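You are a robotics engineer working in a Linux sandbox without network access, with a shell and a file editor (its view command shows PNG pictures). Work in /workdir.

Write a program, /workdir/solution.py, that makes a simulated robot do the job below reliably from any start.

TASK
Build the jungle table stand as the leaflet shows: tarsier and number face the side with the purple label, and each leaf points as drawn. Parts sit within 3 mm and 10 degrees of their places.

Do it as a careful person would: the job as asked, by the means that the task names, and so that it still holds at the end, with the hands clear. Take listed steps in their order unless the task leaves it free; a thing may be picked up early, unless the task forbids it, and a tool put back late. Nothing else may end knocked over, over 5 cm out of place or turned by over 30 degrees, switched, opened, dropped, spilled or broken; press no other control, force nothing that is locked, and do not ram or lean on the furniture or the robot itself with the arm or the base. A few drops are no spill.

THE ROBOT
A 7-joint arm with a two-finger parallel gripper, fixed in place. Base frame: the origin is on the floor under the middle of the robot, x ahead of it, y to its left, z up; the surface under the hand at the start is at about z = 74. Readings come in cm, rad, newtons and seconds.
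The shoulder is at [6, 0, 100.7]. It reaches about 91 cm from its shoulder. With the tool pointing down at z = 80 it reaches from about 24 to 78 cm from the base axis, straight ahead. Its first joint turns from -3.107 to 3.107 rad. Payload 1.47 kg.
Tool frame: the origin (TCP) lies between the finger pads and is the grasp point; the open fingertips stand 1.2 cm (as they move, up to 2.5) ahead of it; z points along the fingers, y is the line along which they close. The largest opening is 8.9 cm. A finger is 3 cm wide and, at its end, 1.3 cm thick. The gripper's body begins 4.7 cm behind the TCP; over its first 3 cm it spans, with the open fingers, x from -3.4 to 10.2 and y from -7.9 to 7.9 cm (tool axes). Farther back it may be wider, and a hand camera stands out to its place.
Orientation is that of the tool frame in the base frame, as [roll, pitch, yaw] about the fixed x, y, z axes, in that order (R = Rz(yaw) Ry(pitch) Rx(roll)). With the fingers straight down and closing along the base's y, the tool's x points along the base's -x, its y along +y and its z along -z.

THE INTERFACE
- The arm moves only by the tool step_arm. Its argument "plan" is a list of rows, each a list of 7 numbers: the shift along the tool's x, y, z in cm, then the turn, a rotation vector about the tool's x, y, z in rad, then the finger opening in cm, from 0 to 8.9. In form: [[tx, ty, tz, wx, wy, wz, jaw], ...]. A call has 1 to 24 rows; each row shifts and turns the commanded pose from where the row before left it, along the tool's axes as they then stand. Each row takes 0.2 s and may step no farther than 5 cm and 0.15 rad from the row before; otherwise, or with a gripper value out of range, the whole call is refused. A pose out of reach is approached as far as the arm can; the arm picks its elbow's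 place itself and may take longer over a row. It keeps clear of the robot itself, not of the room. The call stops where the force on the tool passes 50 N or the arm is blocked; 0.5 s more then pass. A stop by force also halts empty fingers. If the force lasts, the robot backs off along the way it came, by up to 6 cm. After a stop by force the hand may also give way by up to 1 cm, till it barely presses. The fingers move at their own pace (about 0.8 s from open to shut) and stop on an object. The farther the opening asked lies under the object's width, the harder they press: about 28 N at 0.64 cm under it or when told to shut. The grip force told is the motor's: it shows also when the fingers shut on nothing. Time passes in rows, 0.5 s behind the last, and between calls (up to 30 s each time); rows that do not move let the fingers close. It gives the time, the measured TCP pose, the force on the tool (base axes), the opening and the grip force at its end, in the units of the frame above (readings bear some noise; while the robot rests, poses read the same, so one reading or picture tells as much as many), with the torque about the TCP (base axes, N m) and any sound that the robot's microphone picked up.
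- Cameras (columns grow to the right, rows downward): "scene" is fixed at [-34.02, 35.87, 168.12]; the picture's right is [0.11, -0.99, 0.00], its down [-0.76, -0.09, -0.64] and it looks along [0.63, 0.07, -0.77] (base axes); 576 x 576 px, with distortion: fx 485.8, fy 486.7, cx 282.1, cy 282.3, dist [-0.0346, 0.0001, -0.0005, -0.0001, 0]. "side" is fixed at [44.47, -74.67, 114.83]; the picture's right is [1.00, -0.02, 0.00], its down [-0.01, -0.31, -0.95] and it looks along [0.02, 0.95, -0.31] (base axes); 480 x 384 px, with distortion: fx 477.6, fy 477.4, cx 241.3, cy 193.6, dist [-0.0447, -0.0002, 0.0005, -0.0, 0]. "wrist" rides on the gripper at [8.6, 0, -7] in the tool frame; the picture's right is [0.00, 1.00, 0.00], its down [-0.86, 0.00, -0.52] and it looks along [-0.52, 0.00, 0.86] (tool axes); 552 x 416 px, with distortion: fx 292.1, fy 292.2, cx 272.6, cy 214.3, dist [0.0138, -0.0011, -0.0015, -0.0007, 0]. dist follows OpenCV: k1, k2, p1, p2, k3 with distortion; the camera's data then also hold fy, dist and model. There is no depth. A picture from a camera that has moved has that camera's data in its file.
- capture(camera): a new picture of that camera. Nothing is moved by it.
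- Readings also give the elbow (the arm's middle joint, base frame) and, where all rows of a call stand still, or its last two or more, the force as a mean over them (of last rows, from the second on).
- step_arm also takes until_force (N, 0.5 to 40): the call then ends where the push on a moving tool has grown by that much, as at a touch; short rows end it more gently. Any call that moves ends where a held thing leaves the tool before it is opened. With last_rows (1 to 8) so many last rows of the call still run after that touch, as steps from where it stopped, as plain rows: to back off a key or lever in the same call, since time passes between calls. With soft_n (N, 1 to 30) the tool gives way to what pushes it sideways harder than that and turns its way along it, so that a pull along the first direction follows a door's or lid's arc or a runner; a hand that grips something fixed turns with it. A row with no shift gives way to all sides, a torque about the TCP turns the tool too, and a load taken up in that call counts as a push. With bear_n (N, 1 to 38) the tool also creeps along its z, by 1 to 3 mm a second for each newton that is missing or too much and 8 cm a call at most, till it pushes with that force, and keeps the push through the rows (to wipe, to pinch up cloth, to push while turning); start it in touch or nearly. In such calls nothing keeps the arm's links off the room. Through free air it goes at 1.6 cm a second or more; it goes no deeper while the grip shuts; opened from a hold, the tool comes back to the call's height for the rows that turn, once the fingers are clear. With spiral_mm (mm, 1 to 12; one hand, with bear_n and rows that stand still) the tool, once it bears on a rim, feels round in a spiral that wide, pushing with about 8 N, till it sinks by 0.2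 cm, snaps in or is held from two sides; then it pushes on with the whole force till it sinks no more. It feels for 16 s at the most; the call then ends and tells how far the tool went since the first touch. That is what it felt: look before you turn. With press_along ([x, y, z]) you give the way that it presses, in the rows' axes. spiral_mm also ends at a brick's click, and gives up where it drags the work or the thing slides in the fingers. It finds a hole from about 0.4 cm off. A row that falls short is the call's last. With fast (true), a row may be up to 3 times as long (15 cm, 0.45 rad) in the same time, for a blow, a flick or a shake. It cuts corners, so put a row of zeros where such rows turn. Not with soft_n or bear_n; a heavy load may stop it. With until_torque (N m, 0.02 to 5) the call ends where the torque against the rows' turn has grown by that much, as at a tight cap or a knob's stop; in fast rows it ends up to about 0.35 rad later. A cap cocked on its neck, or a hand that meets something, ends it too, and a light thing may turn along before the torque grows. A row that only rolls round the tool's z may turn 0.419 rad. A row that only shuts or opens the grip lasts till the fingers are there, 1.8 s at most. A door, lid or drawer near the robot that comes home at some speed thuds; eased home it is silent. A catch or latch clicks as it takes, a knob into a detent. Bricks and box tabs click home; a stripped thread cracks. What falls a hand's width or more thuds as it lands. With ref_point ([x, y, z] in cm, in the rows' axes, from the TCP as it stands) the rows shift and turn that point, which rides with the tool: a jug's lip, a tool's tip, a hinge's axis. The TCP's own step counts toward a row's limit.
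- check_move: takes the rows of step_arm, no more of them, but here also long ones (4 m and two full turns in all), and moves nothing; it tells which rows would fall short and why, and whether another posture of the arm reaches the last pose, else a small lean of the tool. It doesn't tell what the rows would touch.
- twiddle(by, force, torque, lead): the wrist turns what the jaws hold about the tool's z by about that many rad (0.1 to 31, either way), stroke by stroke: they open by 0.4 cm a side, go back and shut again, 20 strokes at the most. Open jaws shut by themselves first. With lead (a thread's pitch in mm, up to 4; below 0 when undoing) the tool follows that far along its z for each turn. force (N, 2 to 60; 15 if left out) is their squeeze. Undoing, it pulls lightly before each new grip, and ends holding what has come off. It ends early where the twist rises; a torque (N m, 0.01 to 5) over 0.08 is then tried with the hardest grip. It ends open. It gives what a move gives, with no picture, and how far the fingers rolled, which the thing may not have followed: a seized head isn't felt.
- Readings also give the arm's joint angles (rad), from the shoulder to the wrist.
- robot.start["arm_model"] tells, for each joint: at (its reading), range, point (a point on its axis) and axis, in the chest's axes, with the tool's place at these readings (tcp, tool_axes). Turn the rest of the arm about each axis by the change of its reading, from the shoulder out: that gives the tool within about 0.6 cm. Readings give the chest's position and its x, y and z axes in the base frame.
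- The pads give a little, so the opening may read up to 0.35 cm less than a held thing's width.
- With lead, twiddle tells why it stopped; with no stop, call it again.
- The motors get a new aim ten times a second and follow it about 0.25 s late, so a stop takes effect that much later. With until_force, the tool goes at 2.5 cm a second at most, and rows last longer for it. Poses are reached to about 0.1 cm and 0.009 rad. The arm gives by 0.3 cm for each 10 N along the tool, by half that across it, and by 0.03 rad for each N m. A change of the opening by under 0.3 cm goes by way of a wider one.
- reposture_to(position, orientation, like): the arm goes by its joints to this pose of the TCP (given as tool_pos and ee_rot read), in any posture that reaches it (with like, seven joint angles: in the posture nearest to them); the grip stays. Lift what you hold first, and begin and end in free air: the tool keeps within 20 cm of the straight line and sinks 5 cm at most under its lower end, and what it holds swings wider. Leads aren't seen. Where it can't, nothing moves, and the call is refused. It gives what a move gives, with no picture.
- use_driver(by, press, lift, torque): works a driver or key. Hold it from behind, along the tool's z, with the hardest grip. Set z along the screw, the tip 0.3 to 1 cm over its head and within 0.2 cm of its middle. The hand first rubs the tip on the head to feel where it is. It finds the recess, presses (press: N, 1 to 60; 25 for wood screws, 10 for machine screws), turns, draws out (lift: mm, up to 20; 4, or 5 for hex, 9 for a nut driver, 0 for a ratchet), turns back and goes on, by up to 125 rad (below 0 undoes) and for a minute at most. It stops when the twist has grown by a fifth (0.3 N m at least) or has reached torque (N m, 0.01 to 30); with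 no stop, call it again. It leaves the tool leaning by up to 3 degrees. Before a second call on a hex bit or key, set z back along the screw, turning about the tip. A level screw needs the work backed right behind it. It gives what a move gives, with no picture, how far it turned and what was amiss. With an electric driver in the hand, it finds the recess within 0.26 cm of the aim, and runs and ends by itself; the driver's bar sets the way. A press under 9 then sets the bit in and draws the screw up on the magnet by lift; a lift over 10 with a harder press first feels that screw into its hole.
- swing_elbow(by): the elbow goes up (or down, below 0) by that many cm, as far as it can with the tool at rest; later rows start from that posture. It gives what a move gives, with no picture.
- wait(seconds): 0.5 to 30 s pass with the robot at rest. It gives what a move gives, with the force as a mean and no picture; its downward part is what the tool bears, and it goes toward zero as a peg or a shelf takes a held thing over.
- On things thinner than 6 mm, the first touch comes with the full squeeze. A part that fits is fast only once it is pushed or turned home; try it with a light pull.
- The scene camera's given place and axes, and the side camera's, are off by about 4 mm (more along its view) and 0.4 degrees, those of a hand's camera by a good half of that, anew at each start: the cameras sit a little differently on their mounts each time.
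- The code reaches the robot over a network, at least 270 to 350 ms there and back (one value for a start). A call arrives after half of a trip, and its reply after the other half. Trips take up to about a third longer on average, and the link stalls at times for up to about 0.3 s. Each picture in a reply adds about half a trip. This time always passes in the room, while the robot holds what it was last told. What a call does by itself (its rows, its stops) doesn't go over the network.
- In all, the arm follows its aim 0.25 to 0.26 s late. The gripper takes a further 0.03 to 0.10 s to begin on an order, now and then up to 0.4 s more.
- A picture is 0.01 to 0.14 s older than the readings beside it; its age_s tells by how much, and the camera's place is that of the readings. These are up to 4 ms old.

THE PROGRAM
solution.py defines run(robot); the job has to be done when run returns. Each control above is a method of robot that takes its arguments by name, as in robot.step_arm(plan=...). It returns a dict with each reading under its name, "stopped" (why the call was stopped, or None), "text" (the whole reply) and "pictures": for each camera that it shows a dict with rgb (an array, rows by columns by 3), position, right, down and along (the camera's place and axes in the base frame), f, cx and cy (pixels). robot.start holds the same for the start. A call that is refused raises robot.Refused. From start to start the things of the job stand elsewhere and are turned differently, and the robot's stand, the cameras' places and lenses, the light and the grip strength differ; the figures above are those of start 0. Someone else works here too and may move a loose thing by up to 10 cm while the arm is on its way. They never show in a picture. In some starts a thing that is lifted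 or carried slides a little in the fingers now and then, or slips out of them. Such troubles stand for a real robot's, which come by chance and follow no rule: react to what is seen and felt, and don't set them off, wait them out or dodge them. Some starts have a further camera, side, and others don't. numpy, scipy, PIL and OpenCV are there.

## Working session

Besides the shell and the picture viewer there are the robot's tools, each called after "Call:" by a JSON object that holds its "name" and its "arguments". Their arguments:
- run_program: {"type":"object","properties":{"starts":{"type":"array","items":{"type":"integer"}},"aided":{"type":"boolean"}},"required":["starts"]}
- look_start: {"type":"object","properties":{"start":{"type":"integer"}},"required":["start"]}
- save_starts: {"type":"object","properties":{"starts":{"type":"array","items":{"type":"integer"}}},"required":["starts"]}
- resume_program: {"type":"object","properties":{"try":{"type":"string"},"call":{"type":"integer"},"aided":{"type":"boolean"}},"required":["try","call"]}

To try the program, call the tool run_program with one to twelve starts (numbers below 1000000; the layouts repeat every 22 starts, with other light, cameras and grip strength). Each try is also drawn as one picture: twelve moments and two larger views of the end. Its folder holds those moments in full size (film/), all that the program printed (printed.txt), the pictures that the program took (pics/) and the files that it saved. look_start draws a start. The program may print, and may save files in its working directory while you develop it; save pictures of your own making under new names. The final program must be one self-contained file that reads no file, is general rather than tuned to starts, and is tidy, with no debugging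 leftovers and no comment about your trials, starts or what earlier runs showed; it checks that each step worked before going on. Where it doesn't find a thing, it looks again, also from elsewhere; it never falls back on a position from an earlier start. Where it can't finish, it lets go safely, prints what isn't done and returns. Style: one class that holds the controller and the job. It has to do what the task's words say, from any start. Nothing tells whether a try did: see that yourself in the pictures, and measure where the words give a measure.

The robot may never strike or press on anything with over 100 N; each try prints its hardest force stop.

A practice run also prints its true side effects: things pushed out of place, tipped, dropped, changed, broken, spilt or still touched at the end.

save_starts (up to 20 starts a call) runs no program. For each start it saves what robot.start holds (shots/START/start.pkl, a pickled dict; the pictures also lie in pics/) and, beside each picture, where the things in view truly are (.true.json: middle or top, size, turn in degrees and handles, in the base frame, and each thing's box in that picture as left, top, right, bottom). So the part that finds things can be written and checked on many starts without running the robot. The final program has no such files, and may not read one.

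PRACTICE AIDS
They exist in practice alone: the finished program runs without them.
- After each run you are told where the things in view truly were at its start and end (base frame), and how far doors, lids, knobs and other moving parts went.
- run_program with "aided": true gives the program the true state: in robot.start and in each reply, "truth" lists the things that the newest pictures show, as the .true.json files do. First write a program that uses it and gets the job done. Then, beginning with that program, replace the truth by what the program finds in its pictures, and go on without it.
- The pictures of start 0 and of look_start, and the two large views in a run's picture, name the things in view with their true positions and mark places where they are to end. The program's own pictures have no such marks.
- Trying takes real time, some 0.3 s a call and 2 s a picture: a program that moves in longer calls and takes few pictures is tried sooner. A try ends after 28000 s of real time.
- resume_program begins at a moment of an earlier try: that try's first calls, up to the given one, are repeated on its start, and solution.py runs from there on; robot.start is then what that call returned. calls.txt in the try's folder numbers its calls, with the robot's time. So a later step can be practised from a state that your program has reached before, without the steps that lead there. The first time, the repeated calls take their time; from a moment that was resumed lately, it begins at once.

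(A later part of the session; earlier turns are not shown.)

Call:
{"name": "run_program", "arguments": {"starts": [300,301,302,303,304,305,306,307,308,309,310,311], "aided": false}}

```text
start 300: the program ran to its end; ended at 1215 s after 541 calls; force stops 0; side effects: none; picture: runs/043_start300/film.png
truly, at the start (base frame, cm): marble plinth middle [45.9, -2.4, 75.8], turned -92.0 degrees; bamboo cane middle [46.8, 21.4, 78.4], turned 28.0 degrees; bamboo cane middle [60.9, -1.4, 77.9], turned 65.0 degrees; bamboo cane middle [60.0, 5.8, 77.9], turned -129.0 degrees; bamboo cane middle [59.1, 26.4, 78.4], turned 13.0 degrees; bamboo cane middle [43.6, 13.9, 78.4], turned 73.0 degrees; bamboo leaf middle [59.5, 38.3, 75.2], turned -91.0 degrees; bamboo leaf middle [42.0, 29.7, 75.9], turned -90.0 degrees; bamboo leaf middle [30.1, 18.6, 75.3], turned -109.0 degrees; leaf crown middle [35.1, 3.8, 77.1], turned 173.0 degrees; number sign middle [39.7, -40.0, 78.3], turned 39.0 degrees; tree stump middle [51.0, -34.4, 76.4], turned -43.0 degrees; tarsier body middle [31.6, -4.2, 76.8], turned -117.0 degrees; tarsier head middle [57.3, -25.7, 76.9], turned -178.0 degrees; tarsier ear middle [79.1, -21.7, 75.5], turned 157.0 degrees; tarsier ear middle [32.7, -11.8, 75.5], turned -108.0 degrees
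truly, at the end (base frame, cm): marble plinth middle [45.9, -2.4, 75.8], turned -92.0 degrees; bamboo cane middle [47.6, -10.5, 86.5], turned -1.0 degrees; bamboo cane middle [48.2, 5.5, 80.1], turned 178.0 degrees; bamboo cane middle [47.7, -10.5, 80.1], turned 178.0 degrees; bamboo cane middle [48.1, 5.6, 92.9], turned -2.0 degrees; bamboo cane middle [48.1, 5.6, 86.5], turned 88.0 degrees; bamboo leaf middle [51.4, 5.5, 89.2], turned -2.0 degrees; bamboo leaf middle [47.6, -13.7, 82.8], turned -91.0 degrees; bamboo leaf middle [48.3, 8.8, 82.8], turned 88.0 degrees; leaf crown middle [48.2, 5.6, 97.3], turned 178.0 degrees; number sign middle [47.6, -10.5, 91.6], turned -92.0 degrees; tree stump middle [47.1, -2.5, 78.1], turned -2.0 degrees; tarsier body middle [47.6, -2.5, 81.4], turned -92.0 degrees; tarsier head middle [47.0, -2.5, 85.2], turned -92.0 degrees; tarsier ear middle [47.0, -4.0, 88.3], turned -92.0 degrees; tarsier ear middle [47.1, -1.0, 88.3], turned -92.0 degrees
left leaf: the leaf has left the fingers
left leaf: the fingers did not close on the leaf as they should
The stand is built.

start 301: the program ran to its end; ended at 1149 s after 507 calls; force stops 0; side effects: none; picture: runs/043_start301/film.png
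truly, at the start (base frame, cm): marble plinth middle [37.3, 30.0, 75.8], turned -47.0 degrees; bamboo cane middle [1.8, 49.7, 78.4], turned -83.0 degrees; bamboo cane middle [14.0, 59.5, 78.4], turned 34.0 degrees; bamboo cane middle [46.9, 45.6, 77.9], turned -128.0 degrees; bamboo cane middle [48.7, 40.5, 77.9], turned 77.0 degrees; bamboo cane middle [35.1, 17.3, 77.9], turned -55.0 degrees; bamboo leaf middle [14.9, 66.3, 75.3], turned 143.0 degrees; bamboo leaf middle [26.7, 57.5, 75.1], turned -9.0 degrees; bamboo leaf middle [26.7, 20.5, 74.6], turned 3.0 degrees; leaf crown middle [24.0, 44.5, 77.6], turned 171.0 degrees; number sign middle [67.7, 20.2, 78.3], turned 22.0 degrees; tree stump middle [59.1, 0.4, 76.4], turned 48.0 degrees; tarsier body middle [55.6, 51.3, 76.8], turned 98.0 degrees; tarsier head middle [72.3, -2.6, 76.4], turned -108.0 degrees; tarsier ear middle [55.1, 10.4, 76.0], turned 6.0 degrees; tarsier ear middle [68.0, 8.7, 76.0], turned 166.0 degrees
truly, at the end (base frame, cm): marble plinth middle [37.3, 30.0, 75.8], turned -47.0 degrees; bamboo cane middle [33.3, 37.3, 92.9], turned -137.0 degrees; bamboo cane middle [44.2, 25.6, 86.5], turned -47.0 degrees; bamboo cane middle [33.3, 37.3, 86.5], turned -137.0 degrees; bamboo cane middle [44.2, 25.5, 80.1], turned -47.0 degrees; bamboo cane middle [33.3, 37.3, 80.1], turned 43.0 degrees; bamboo leaf middle [46.5, 23.2, 82.8], turned -47.0 degrees; bamboo leaf middle [35.7, 39.5, 89.2], turned 43.0 degrees; bamboo leaf middle [31.1, 39.7, 82.8], turned 133.0 degrees; leaf crown middle [33.3, 37.3, 97.3], turned 133.0 degrees; number sign middle [44.2, 25.6, 91.6], turned -46.0 degrees; tree stump middle [38.2, 30.8, 78.1], turned 44.0 degrees; tarsier body middle [38.5, 31.2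, 81.4], turned -46.0 degrees; tarsier head middle [38.1, 30.8, 85.2], turned -46.0 degrees; tarsier ear middle [37.1, 31.9, 88.3], turned -46.0 degrees; tarsier ear middle [39.1, 29.8, 88.3], turned -46.0 degrees
The stand is built.

start 302: the program ran to its end; ended at 1264 s after 578 calls; force stops 0; side effects: none; picture: runs/043_start302/film.png
truly, at the start (base frame, cm): marble plinth middle [53.0, 11.7, 75.8], turned 66.0 degrees; bamboo cane middle [40.9, 36.1, 78.4], turned -85.0 degrees; bamboo cane middle [49.3, 30.2, 78.4], turned -63.0 degrees; bamboo cane middle [39.3, 13.5, 77.9], turned 171.0 degrees; bamboo cane middle [72.1, 13.9, 77.9], turned 52.0 degrees; bamboo cane middle [32.4, 45.5, 77.9], turned 57.0 degrees; bamboo leaf middle [55.0, 44.7, 75.9], turned -90.0 degrees; bamboo leaf middle [63.2, 37.3, 75.6], turned -37.0 degrees; bamboo leaf middle [39.0, 44.7, 75.9], turned -90.0 degrees; leaf crown middle [35.9, 29.6, 77.6], turned 166.0 degrees; number sign middle [71.0, -24.2, 77.8], turned 42.0 degrees; tree stump middle [38.3, -24.9, 76.4], turned 37.0 degrees; tarsier body middle [60.0, -40.4, 76.8], turned 125.0 degrees; tarsier head middle [78.0, 4.0, 76.4], turned 37.0 degrees; tarsier ear middle [65.8, 2.3, 75.5], turned 139.0 degrees; tarsier ear middle [49.6, -22.4, 76.0], turned -134.0 degrees
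truly, at the end (base frame, cm): marble plinth middle [53.0, 11.7, 75.8], turned 66.0 degrees; bamboo cane middle [54.4, 19.9, 86.5], turned -23.0 degrees; bamboo cane middle [54.4, 19.8, 80.1], turned -23.0 degrees; bamboo cane middle [48.0, 5.2, 80.1], turned -23.0 degrees; bamboo cane middle [48.0, 5.2, 86.5], turned -23.0 degrees; bamboo cane middle [48.0, 5.2, 92.9], turned -23.0 degrees; bamboo leaf middle [46.7, 2.2, 82.8], turned -113.0 degrees; bamboo leaf middle [45.0, 6.5, 89.2], turned 157.0 degrees; bamboo leaf middle [55.7, 22.8, 82.8], turned 66.0 degrees; leaf crown middle [48.0, 5.2, 97.3], turned 156.0 degrees; number sign middle [54.3, 19.9, 91.6], turned 66.0 degrees; tree stump middle [51.9, 12.1, 78.1], turned 66.0 degrees; tarsier body middle [51.5, 12.3, 81.4], turned 66.0 degrees; tarsier head middle [52.0, 12.1, 85.2], turned 67.0 degrees; tarsier ear middle [51.4, 10.7, 88.3], turned 67.0 degrees; tarsier ear middle [52.5, 13.5, 88.3], turned 67.0 degrees
left leaf: the leaf has left the fingers
The stand is built.

start 303: the program ran to its end; ended at 1127 s after 531 calls; force stops 0; side effects: none; picture: runs/043_start303/film.png
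truly, at the start (base frame, cm): marble plinth middle [43.0, 5.3, 75.8], turned 0.0 degrees; bamboo cane middle [54.2, 51.4, 77.9], turned 81.0 degrees; bamboo cane middle [39.7, 39.8, 78.4], turned -137.0 degrees; bamboo cane middle [62.6, 32.8, 77.9], turned 16.0 degrees; bamboo cane middle [51.6, 44.7, 78.4], turned -97.0 degrees; bamboo cane middle [30.1, 16.9, 77.9], turned -127.0 degrees; bamboo leaf middle [35.8, 28.4, 75.1], turned -153.0 degrees; bamboo leaf middle [54.3, 20.8, 75.2], turned 74.0 degrees; bamboo leaf middle [34.0, 39.7, 75.9], turned -90.0 degrees; leaf crown middle [46.7, 27.4, 77.6], turned -71.0 degrees; number sign middle [70.7, -7.7, 77.8], turned -67.0 degrees; tree stump middle [31.8, -21.7, 76.4], turned -94.0 degrees; tarsier body middle [73.8, 0.5, 76.8], turned 145.0 degrees; tarsier head middle [47.6, -31.8, 76.9], turned -7.0 degrees; tarsier ear middle [39.0, -26.2, 76.0], turned -116.0 degrees; tarsier ear middle [66.8, -42.1, 75.5], turned 59.0 degrees
truly, at the end (base frame, cm): marble plinth middle [43.0, 5.3, 75.8], turned 0.0 degrees; bamboo cane middle [35.0, 7.3, 92.9], turned -1.0 degrees; bamboo cane middle [35.0, 7.3, 86.5], turned 179.0 degrees; bamboo cane middle [51.0, 7.3, 80.1], turned 0.0 degrees; bamboo cane middle [51.0, 7.3, 86.5], turned -180.0 degrees; bamboo cane middle [35.0, 7.3, 80.1], turned -90.0 degrees; bamboo leaf middle [35.1, 10.6, 89.2], turned 89.0 degrees; bamboo leaf middle [31.8, 7.3, 82.8], turned 179.0 degrees; bamboo leaf middle [54.3, 7.3, 82.8], turned 0.0 degrees; leaf crown middle [35.0, 7.4, 97.3], turned -91.0 degrees; number sign middle [51.0, 7.3, 91.6], turned 0.0 degrees; tree stump middle [43.0, 6.5, 78.1], turned -90.0 degrees; tarsier body middle [43.0, 7.1, 81.4],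 turned 0.0 degrees; tarsier head middle [43.0, 6.5, 85.2], turned 0.0 degrees; tarsier ear middle [41.6, 6.6, 88.3], turned 0.0 degrees; tarsier ear middle [44.4, 6.6, 88.3], turned 0.0 degrees
The stand is built.

start 304: the program ran to its end; ended at 1119 s after 509 calls; force stops 0; side effects: none; picture: runs/043_start304/film.png
truly, at the start (base frame, cm): marble plinth middle [40.7, 28.3, 75.8], turned 43.0 degrees; bamboo cane middle [16.7, 71.7, 77.9], turned 11.0 degrees; bamboo cane middle [18.3, 51.9, 78.4], turned 109.0 degrees; bamboo cane middle [24.8, 54.6, 78.4], turned 48.0 degrees; bamboo cane middle [22.7, 34.9, 77.9], turned 35.0 degrees; bamboo cane middle [16.6, 42.6, 78.4], turned 97.0 degrees; bamboo leaf middle [19.5, 63.0, 75.8], turned -41.0 degrees; bamboo leaf middle [11.2, 58.7, 75.3], turned 150.0 degrees; bamboo leaf middle [30.6, 34.3, 74.6], turned 33.0 degrees; leaf crown middle [47.5, 52.6, 77.1], turned -115.0 degrees; number sign middle [64.4, 5.7, 78.3], turned -167.0 degrees; tree stump middle [84.5, 35.9, 75.9], turned -136.0 degrees; tarsier body middle [57.5, 39.1, 76.8], turned 39.0 degrees; tarsier head middle [57.1, 50.1, 76.4], turned -51.0 degrees; tarsier ear middle [65.3, 15.9, 76.0], turned 136.0 degrees; tarsier ear middle [52.5, 20.6, 76.0], turned 92.0 degrees
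truly, at the end (base frame, cm): marble plinth middle [40.7, 28.3, 75.8], turned 42.0 degrees; bamboo cane middle [33.4, 24.5, 92.9], turned -47.0 degrees; bamboo cane middle [45.2, 35.3, 86.5], turned 42.0 degrees; bamboo cane middle [33.4, 24.4, 86.5], turned 43.0 degrees; bamboo cane middle [33.4, 24.4, 80.1], turned -48.0 degrees; bamboo cane middle [45.2, 35.2, 80.1], turned 42.0 degrees; bamboo leaf middle [47.7, 37.4, 82.8], turned 42.0 degrees; bamboo leaf middle [31.0, 22.3, 82.8], turned -138.0 degrees; bamboo leaf middle [31.2, 26.8, 89.2], turned 133.0 degrees; leaf crown middle [33.4, 24.5, 97.3], turned -137.0 degrees; number sign middle [45.2, 35.3, 91.6], turned -138.0 degrees; tree stump middle [39.9, 29.2, 78.1], turned -47.0 degrees; tarsier body middle [39.5, 29.6, 81.4], turned 42.0 degrees; tarsier head middle [39.9, 29.1, 85.2], turned 42.0 degrees; tarsier ear middle [40.9, 30.2, 88.3], turned 42.0 degrees; tarsier ear middle [38.7, 28.2, 88.3], turned 43.0 degrees
The stand is built.

start 305: the program ran to its end; ended at 1214 s after 536 calls; force stops 0; side effects: none; picture: runs/043_start305/film.png
truly, at the start (base frame, cm): marble plinth middle [49.7, 29.3, 75.8], turned 44.0 degrees; bamboo cane middle [20.8, 76.3, 77.9], turned 128.0 degrees; bamboo cane middle [63.6, 46.3, 77.9], turned 6.0 degrees; bamboo cane middle [47.2, 43.8, 77.9], turned 146.0 degrees; bamboo cane middle [27.3, 41.4, 78.4], turned -153.0 degrees; bamboo cane middle [10.9, 72.2, 77.9], turned -39.0 degrees; bamboo leaf middle [20.5, 54.9, 75.1], turned 81.0 degrees; bamboo leaf middle [45.0, 50.1, 74.6], turned 39.0 degrees; bamboo leaf middle [26.6, 25.3, 74.6], turned -143.0 degrees; leaf crown middle [15.8, 36.5, 77.6], turned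 -159.0 degrees; number sign middle [74.3, -5.0, 77.8], turned 161.0 degrees; tree stump middle [57.8, 9.4, 76.4], turned -117.0 degrees; tarsier body middle [48.0, 7.2, 77.3], turned -60.0 degrees; tarsier head middle [74.4, 7.7, 76.9], turned 108.0 degrees; tarsier ear middle [56.0, 19.2, 76.0], turned -22.0 degrees; tarsier ear middle [91.4, 4.3, 75.5], turned -83.0 degrees
truly, at the end (base frame, cm): marble plinth middle [49.7, 29.3, 75.8], turned 44.0 degrees; bamboo cane middle [54.0, 36.3, 86.5], turned 134.0 degrees; bamboo cane middle [54.0, 36.3, 80.1], turned 44.0 degrees; bamboo cane middle [42.6, 25.2, 80.1], turned 44.0 degrees; bamboo cane middle [42.6, 25.2, 86.5], turned -136.0 degrees; bamboo cane middle [42.6, 25.2, 92.9], turned -46.0 degrees; bamboo leaf middle [56.4, 38.6, 82.8], turned 44.0 degrees; bamboo leaf middle [40.3, 27.5, 89.2], turned 134.0 degrees; bamboo leaf middle [40.2, 22.9, 82.8], turned -136.0 degrees; leaf crown middle [42.6, 25.2, 97.3], turned 134.0 degrees; number sign middle [54.0, 36.4, 91.6], turned -135.0 degrees; tree stump middle [48.8, 30.2, 78.1], turned -45.0 degrees; tarsier body middle [48.5, 30.6, 81.4], turned 44.0 degrees; tarsier head middle [48.9, 30.1, 85.2], turned 45.0 degrees; tarsier ear middle [47.9, 29.1, 88.3], turned 44.0 degrees; tarsier ear middle [49.9, 31.2, 88.3], turned 44.0 degrees
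The stand is built.

start 306: the program ran to its end; ended at 1196 s after 531 calls; force stops 0; side effects: none; picture: runs/043_start306/film.png
truly, at the start (base frame, cm): marble plinth middle [41.2, 27.8, 75.8], turned -47.0 degrees; bamboo cane middle [10.8, 35.3, 77.9], turned 111.0 degrees; bamboo cane middle [10.8, 68.2, 77.9], turned -123.0 degrees; bamboo cane middle [65.4, 46.7, 77.9], turned -24.0 degrees; bamboo cane middle [55.4, 31.7, 77.9], turned 170.0 degrees; bamboo cane middle [33.1, 20.4, 77.9], turned 64.0 degrees; bamboo leaf middle [23.7, 56.5, 75.9], turned -46.0 degrees; bamboo leaf middle [28.8, 45.7, 75.1], turned -11.0 degrees; bamboo leaf middle [16.6, 74.4, 74.6], turned -27.0 degrees; leaf crown middle [38.7, 49.1, 77.6], turned 135.0 degrees; number sign middle [64.2, 9.9, 78.3], turned -148.0 degrees; tree stump middle [26.3, 23.5, 75.9], turned -177.0 degrees; tarsier body middle [54.3, 15.4, 77.3], turned -130.0 degrees; tarsier head middle [47.1, 39.5, 76.4], turned -109.0 degrees; tarsier ear middle [36.2, 12.2, 75.5], turned 101.0 degrees; tarsier ear middle [77.2, 31.6, 75.5], turned 30.0 degrees
truly, at the end (base frame, cm): marble plinth middle [41.2, 27.8, 75.8], turned -47.0 degrees; bamboo cane middle [48.2, 23.4, 86.5], turned 44.0 degrees; bamboo cane middle [37.2, 35.0, 92.9], turned -137.0 degrees; bamboo cane middle [37.2, 35.0, 86.5], turned -47.0 degrees; bamboo cane middle [48.2, 23.4, 80.1], turned 134.0 degrees; bamboo cane middle [37.2, 35.0, 80.1], turned -137.0 degrees; bamboo leaf middle [50.4, 21.0, 82.8], turned -46.0 degrees; bamboo leaf middle [35.0, 37.4, 82.8], turned 133.0 degrees; bamboo leaf middle [39.6, 37.3, 89.2], turned 43.0 degrees; leaf crown middle [37.2, 35.0, 97.3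], turned 133.0 degrees; number sign middle [48.2, 23.4, 91.6], turned 134.0 degrees; tree stump middle [42.1, 28.6, 78.1], turned 133.0 degrees; tarsier body middle [42.4, 29.0, 81.4], turned -47.0 degrees; tarsier head middle [42.0, 28.5, 85.2], turned -47.0 degrees; tarsier ear middle [41.1, 29.6, 88.3], turned -46.0 degrees; tarsier ear middle [43.0, 27.5, 88.3], turned -46.0 degrees
The stand is built.

start 307: the program ran to its end; ended at 1211 s after 542 calls; force stops 0; side effects: none; picture: runs/043_start307/film.png
truly, at the start (base frame, cm): marble plinth middle [75.3, -16.3, 75.8], turned 176.0 degrees; bamboo cane middle [61.4, 40.8, 77.9], turned -44.0 degrees; bamboo cane middle [48.0, -8.8, 77.9], turned 48.0 degrees; bamboo cane middle [62.6, 25.2, 77.9], turned -4.0 degrees; bamboo cane middle [49.8, 0.3, 77.9], turned 98.0 degrees; bamboo cane middle [29.7, -14.3, 77.9], turned -97.0 degrees; bamboo leaf middle [29.9, 3.9, 75.0], turned 86.0 degrees; bamboo leaf middle [42.0, 24.7, 75.9], turned -90.0 degrees; bamboo leaf middle [29.3, 12.7, 75.4], turned 178.0 degrees; leaf crown middle [50.4, 24.5, 77.6], turned -32.0 degrees; number sign middle [77.2, -46.6, 77.8], turned 39.0 degrees; tree stump middle [53.5, -17.5, 75.9], turned 86.0 degrees; tarsier body middle [35.7, -55.3, 76.8], turned -55.0 degrees; tarsier head middle [68.5, -35.3, 76.4], turned 121.0 degrees; tarsier ear middle [40.6, -34.6, 76.0], turned -81.0 degrees; tarsier ear middle [25.7, -50.2, 74.6], turned -53.0 degrees
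truly, at the end (base frame, cm): marble plinth middle [63.4, -12.3, 75.8], turned 125.0 degrees; bamboo cane middle [66.3, -20.1, 92.9], turned -145.0 degrees; bamboo cane middle [66.3, -20.0, 80.1], turned 35.0 degrees; bamboo cane middle [57.2, -6.9, 86.5], turned -55.0 degrees; bamboo cane middle [57.2, -6.9, 80.1], turned -145.0 degrees; bamboo cane middle [66.3, -20.1, 86.5], turned -145.0 degrees; bamboo leaf middle [68.1, -22.7, 82.8], turned -55.0 degrees; bamboo leaf middle [63.6, -21.9, 89.2], turned -145.0 degrees; bamboo leaf middle [55.3, -4.2, 82.8], turned 125.0 degrees; leaf crown middle [66.3, -20.1, 97.3], turned -55.0 degrees; number sign middle [57.2, -6.9, 91.6], turned -55.0 degrees; tree stump middle [62.4, -13.0, 78.1], turned 34.0 degrees; tarsier body middle [61.9, -13.4, 81.4], turned 125.0 degrees; tarsier head middle [62.4, -13.0, 85.2], turned 125.0 degrees; tarsier ear middle [63.1, -14.3, 88.3], turned 125.0 degrees; tarsier ear middle [61.5, -11.9, 88.3], turned 124.0 degrees
The stand is built.

start 308: the program ran to its end; ended at 1132 s after 511 calls; force stops 0; side effects: none; picture: runs/043_start308/film.png
truly, at the start (base frame, cm): marble plinth middle [43.5, 24.2, 75.8], turned -152.0 degrees; bamboo cane middle [39.6, 39.2, 77.9], turned 154.0 degrees; bamboo cane middle [31.8, 63.6, 78.4], turned -45.0 degrees; bamboo cane middle [61.1, 54.6, 77.9], turned 102.0 degrees; bamboo cane middle [26.7, 28.3, 77.9], turned 130.0 degrees; bamboo cane middle [43.2, 46.8, 77.9], turned 39.0 degrees; bamboo leaf middle [11.4, 45.6, 75.3], turned 84.0 degrees; bamboo leaf middle [19.3, 54.2, 75.9], turned -45.0 degrees; bamboo leaf middle [17.3, 72.9, 74.6], turned 123.0 degrees; leaf crown middle [20.4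, 41.3, 77.6], turned 20.0 degrees; number sign middle [53.7, 47.0, 77.8], turned -1.0 degrees; tree stump middle [66.4, 6.6, 76.4], turned 41.0 degrees; tarsier body middle [59.1, 16.3, 77.3], turned 56.0 degrees; tarsier head middle [74.8, 12.0, 76.9], turned -139.0 degrees; tarsier ear middle [65.4, 45.4, 75.5], turned 101.0 degrees; tarsier ear middle [72.8, 6.3, 76.0], turned -159.0 degrees
truly, at the end (base frame, cm): marble plinth middle [43.5, 24.2, 75.8], turned -152.0 degrees; bamboo cane middle [51.5, 26.3, 80.1], turned 119.0 degrees; bamboo cane middle [51.5, 26.2, 92.9], turned -62.0 degrees; bamboo cane middle [37.4, 18.6, 86.5], turned -62.0 degrees; bamboo cane middle [37.4, 18.7, 80.1], turned -152.0 degrees; bamboo cane middle [51.5, 26.2, 86.5], turned 29.0 degrees; bamboo leaf middle [54.4, 27.8, 82.8], turned 29.0 degrees; bamboo leaf middle [34.5, 17.1, 82.8], turned -152.0 degrees; bamboo leaf middle [53.1, 23.4, 89.2], turned -61.0 degrees; leaf crown middle [51.5, 26.2, 97.3], turned 29.0 degrees; number sign middle [37.3, 18.7, 91.6], turned 28.0 degrees; tree stump middle [44.1, 23.2, 78.1], turned 28.0 degrees; tarsier body middle [44.3, 22.7, 81.4], turned -151.0 degrees; tarsier head middle [44.0, 23.1, 85.2], turned -151.0 degrees; tarsier ear middle [45.3, 23.8, 88.3], turned -151.0 degrees; tarsier ear middle [42.8, 22.4, 88.3], turned -151.0 degrees
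stump: the stump has left the fingers
The stand is built.

start 309: the program ran to its end; ended at 1141 s after 519 calls; force stops 0; side effects: none; picture: runs/043_start309/film.png
truly, at the start (base frame, cm): marble plinth middle [40.6, -4.5, 75.8], turned -3.0 degrees; bamboo cane middle [60.5, 37.4, 77.9], turned -93.0 degrees; bamboo cane middle [65.1, -5.9, 77.9], turned 87.0 degrees; bamboo cane middle [54.8, 39.5, 77.9], turned 5.0 degrees; bamboo cane middle [52.2, -20.0, 77.9], turned 137.0 degrees; bamboo cane middle [49.8, -15.0, 77.9], turned -68.0 degrees; bamboo leaf middle [51.2, 24.2, 76.0], turned -117.0 degrees; bamboo leaf middle [42.0, 24.7, 75.9], turned -90.0 degrees; bamboo leaf middle [34.0, 24.7, 75.9], turned -90.0 degrees; leaf crown middle [48.5, 9.0, 77.6], turned -154.0 degrees; number sign middle [69.4, -24.9, 77.8], turned -32.0 degrees; tree stump middle [51.1, -35.0, 76.4], turned 159.0 degrees; tarsier body middle [69.5, -48.0, 76.8], turned -87.0 degrees; tarsier head middle [59.4, -18.6, 76.4], turned -14.0 degrees; tarsier ear middle [71.2, -13.8, 75.5], turned -116.0 degrees; tarsier ear middle [45.6, -19.5, 75.5], turned -5.0 degrees
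truly, at the end (base frame, cm): marble plinth middle [40.6, -4.5, 75.8], turned -3.0 degrees; bamboo cane middle [32.7, -2.2, 92.9], turned -93.0 degrees; bamboo cane middle [32.7, -2.2, 86.5], turned 87.0 degrees; bamboo cane middle [48.7, -2.9, 86.5], turned -3.0 degrees; bamboo cane middle [48.7, -2.9, 80.1], turned 177.0 degrees; bamboo cane middle [32.7, -2.2, 80.1], turned 177.0 degrees; bamboo leaf middle [32.9, 1.1, 89.2], turned 87.0 degrees; bamboo leaf middle [29.4, -2.0, 82.8], turned 177.0 degrees; bamboo leaf middle [51.9, -3.1, 82.8], turned -3.0 degrees; leaf crown middle [32.7, -2.2, 97.3], turned 178.0 degrees; number sign middle [48.7, -2.9, 91.6], turned -3.0 degrees; tree stump middle [40.6, -3.3, 78.1], turned 178.0 degrees; tarsier body middle [40.6, -2.8, 81.4], turned -2.0 degrees; tarsier head middle [40.6, -3.3, 85.2], turned -2.0 degrees; tarsier ear middle [42.0, -3.3, 88.3], turned -2.0 degrees; tarsier ear middle [39.1, -3.3, 88.3], turned -2.0 degrees
right ear: the ear has left the fingers
The stand is built.

start 310: the program ran to its end; ended at 1206 s after 560 calls; force stops 0; side effects: none; picture: runs/043_start310/film.png
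truly, at the start (base frame, cm): marble plinth middle [48.2, 2.1, 75.8], turned -101.0 degrees; bamboo cane middle [52.7, 22.9, 78.4], turned -2.0 degrees; bamboo cane middle [50.2, 27.9, 78.4], turned -154.0 degrees; bamboo cane middle [60.0, 9.8, 77.9], turned -133.0 degrees; bamboo cane middle [61.1, 1.6, 77.9], turned -132.0 degrees; bamboo cane middle [39.6, 27.9, 78.4], turned 33.0 degrees; bamboo leaf middle [65.2, 48.9, 74.6], turned -77.0 degrees; bamboo leaf middle [46.9, 39.0, 75.7], turned -176.0 degrees; bamboo leaf middle [34.2, 37.1, 75.4], turned -44.0 degrees; leaf crown middle [61.3, 25.1, 77.6], turned -123.0 degrees; number sign middle [41.1, -36.2, 78.3], turned -157.0 degrees; tree stump middle [40.5, -49.3, 75.9], turned 168.0 degrees; tarsier body middle [67.2, -10.7, 76.8], turned -142.0 degrees; tarsier head middle [76.3, -9.7, 76.4], turned 160.0 degrees; tarsier ear middle [34.0, -4.4, 75.5], turned 83.0 degrees; tarsier ear middle [65.9, -49.2, 75.5], turned -79.0 degrees
truly, at the end (base frame, cm): marble plinth middle [48.2, 2.1, 75.8], turned -101.0 degrees; bamboo cane middle [51.7, 9.5, 86.5], turned -101.0 degrees; bamboo cane middle [48.6, -6.1, 86.5], turned 169.0 degrees; bamboo cane middle [48.6, -6.2, 80.1], turned 79.0 degrees; bamboo cane middle [51.7, 9.5, 80.1], turned -11.0 degrees; bamboo cane middle [51.7, 9.5, 92.9], turned -11.0 degrees; bamboo leaf middle [48.1, -9.4, 82.8], turned -101.0 degrees; bamboo leaf middle [52.3, 12.7, 82.8], turned 79.0 degrees; bamboo leaf middle [54.9, 8.9, 89.2], turned -11.0 degrees; leaf crown middle [51.7, 9.5, 97.3], turned -101.0 degrees; number sign middle [48.6, -6.2, 91.6], turned -101.0 degrees; tree stump middle [49.4, 1.8, 78.1], turned 169.0 degrees; tarsier body middle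 [49.9, 1.7, 81.4], turned -101.0 degrees; tarsier head middle [49.4, 1.8, 85.2], turned -101.0 degrees; tarsier ear middle [49.7, 3.2, 88.3], turned -101.0 degrees; tarsier ear middle [49.1, 0.4, 88.3], turned -101.0 degrees
right flower: the fingers did not close on the flower as they should
The stand is built.

start 311: the program ran to its end; ended at 1229 s after 530 calls; force stops 0; side effects: none; picture: runs/043_start311/film.png
truly, at the start (base frame, cm): marble plinth middle [42.0, -3.1, 75.8], turned -11.0 degrees; bamboo cane middle [63.2, 46.0, 77.9], turned -171.0 degrees; bamboo cane middle [52.9, 25.2, 78.4], turned -167.0 degrees; bamboo cane middle [60.8, -0.7, 77.9], turned 59.0 degrees; bamboo cane middle [75.6, 0.5, 77.9], turned 127.0 degrees; bamboo cane middle [41.8, 20.5, 78.4], turned -7.0 degrees; bamboo leaf middle [52.3, 38.2, 75.5], turned 156.0 degrees; bamboo leaf middle [50.2, 19.4, 75.9], turned -177.0 degrees; bamboo leaf middle [32.3, 26.5, 75.3], turned -118.0 degrees; leaf crown middle [34.6, 15.0, 77.1], turned -43.0 degrees; number sign middle [64.7, -27.4, 77.8], turned 115.0 degrees; tree stump middle [50.1, -15.7, 76.4], turned -8.0 degrees; tarsier body middle [66.6, -9.0, 76.8], turned 38.0 degrees; tarsier head middle [45.7, -33.5, 76.9], turned 82.0 degrees; tarsier ear middle [28.2, -43.8, 74.9], turned -94.0 degrees; tarsier ear middle [27.5, -35.6, 75.5], turned -178.0 degrees
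truly, at the end (base frame, cm): marble plinth middle [42.0, -3.1, 75.8], turned -11.0 degrees; bamboo cane middle [34.5, 0.5, 92.9], turned 168.0 degrees; bamboo cane middle [34.5, 0.5, 86.5], turned 168.0 degrees; bamboo cane middle [34.5, 0.5, 80.1], turned 169.0 degrees; bamboo cane middle [50.2, -2.7, 86.5], turned 169.0 degrees; bamboo cane middle [50.2, -2.7, 80.1], turned -11.0 degrees; bamboo leaf middle [53.4, -3.4, 82.8], turned -11.0 degrees; bamboo leaf middle [35.2, 3.7, 89.2], turned 78.0 degrees; bamboo leaf middle [31.3, 1.1, 82.8], turned 169.0 degrees; leaf crown middle [34.6, 0.4, 97.3], turned -102.0 degrees; number sign middle [50.1, -2.7, 91.6], turned 169.0 degrees; tree stump middle [42.2, -1.9, 78.1], turned -11.0 degrees; tarsier body middle [42.3, -1.4, 81.4], turned -11.0 degrees; tarsier head middle [42.1, -2.0, 85.2], turned -12.0 degrees; tarsier ear middle [43.5, -2.2, 88.3], turned -11.0 degrees; tarsier ear middle [40.7, -1.6, 88.3], turned -13.0 degrees
The stand is built.
```

```bash
cd /workdir; cmp solution.py runs/043_start300/solution.py && echo same; cat > dev/ends.py <<'E'
import sys,glob,cv2,numpy as np
ims=[]
for r in sys.argv[2:]:
    f=sorted(glob.glob(f'/workdir/runs/{r}/pics/*wrist.png'))[-3:]
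    def purple(im):
        h=cv2.cvtColor(im,cv2.COLOR_BGR2HSV)[100:400,120:440]; return ((h[...,0]>122)&(h[...,0]<155)&(h[...,1]>90)&(h[...,2]>40)).sum()
    im=max((cv2.imread(x) for x in f),key=purple)[40:380,106:446]
    im=np.uint8((im*min(3,225/np.percentile(im.max(2),93))).clip(0,255)); im=cv2.resize(im,(440,440),interpolation=cv2.INTER_CUBIC)
    cv2.putText(im,r[-3:],(4,22),0,.8,(0,255,255),2); ims.append(im)
while len(ims)%4: ims.append(ims[0]*0)
cv2.imwrite(sys.argv[1],np.vstack([np.hstack(ims[i:i+4]) for i in range(0,len(ims),4)]))
E
python3 dev/ends.py v/ends_043.jpg $(ls runs | grep 043_)
```

```text
same
```

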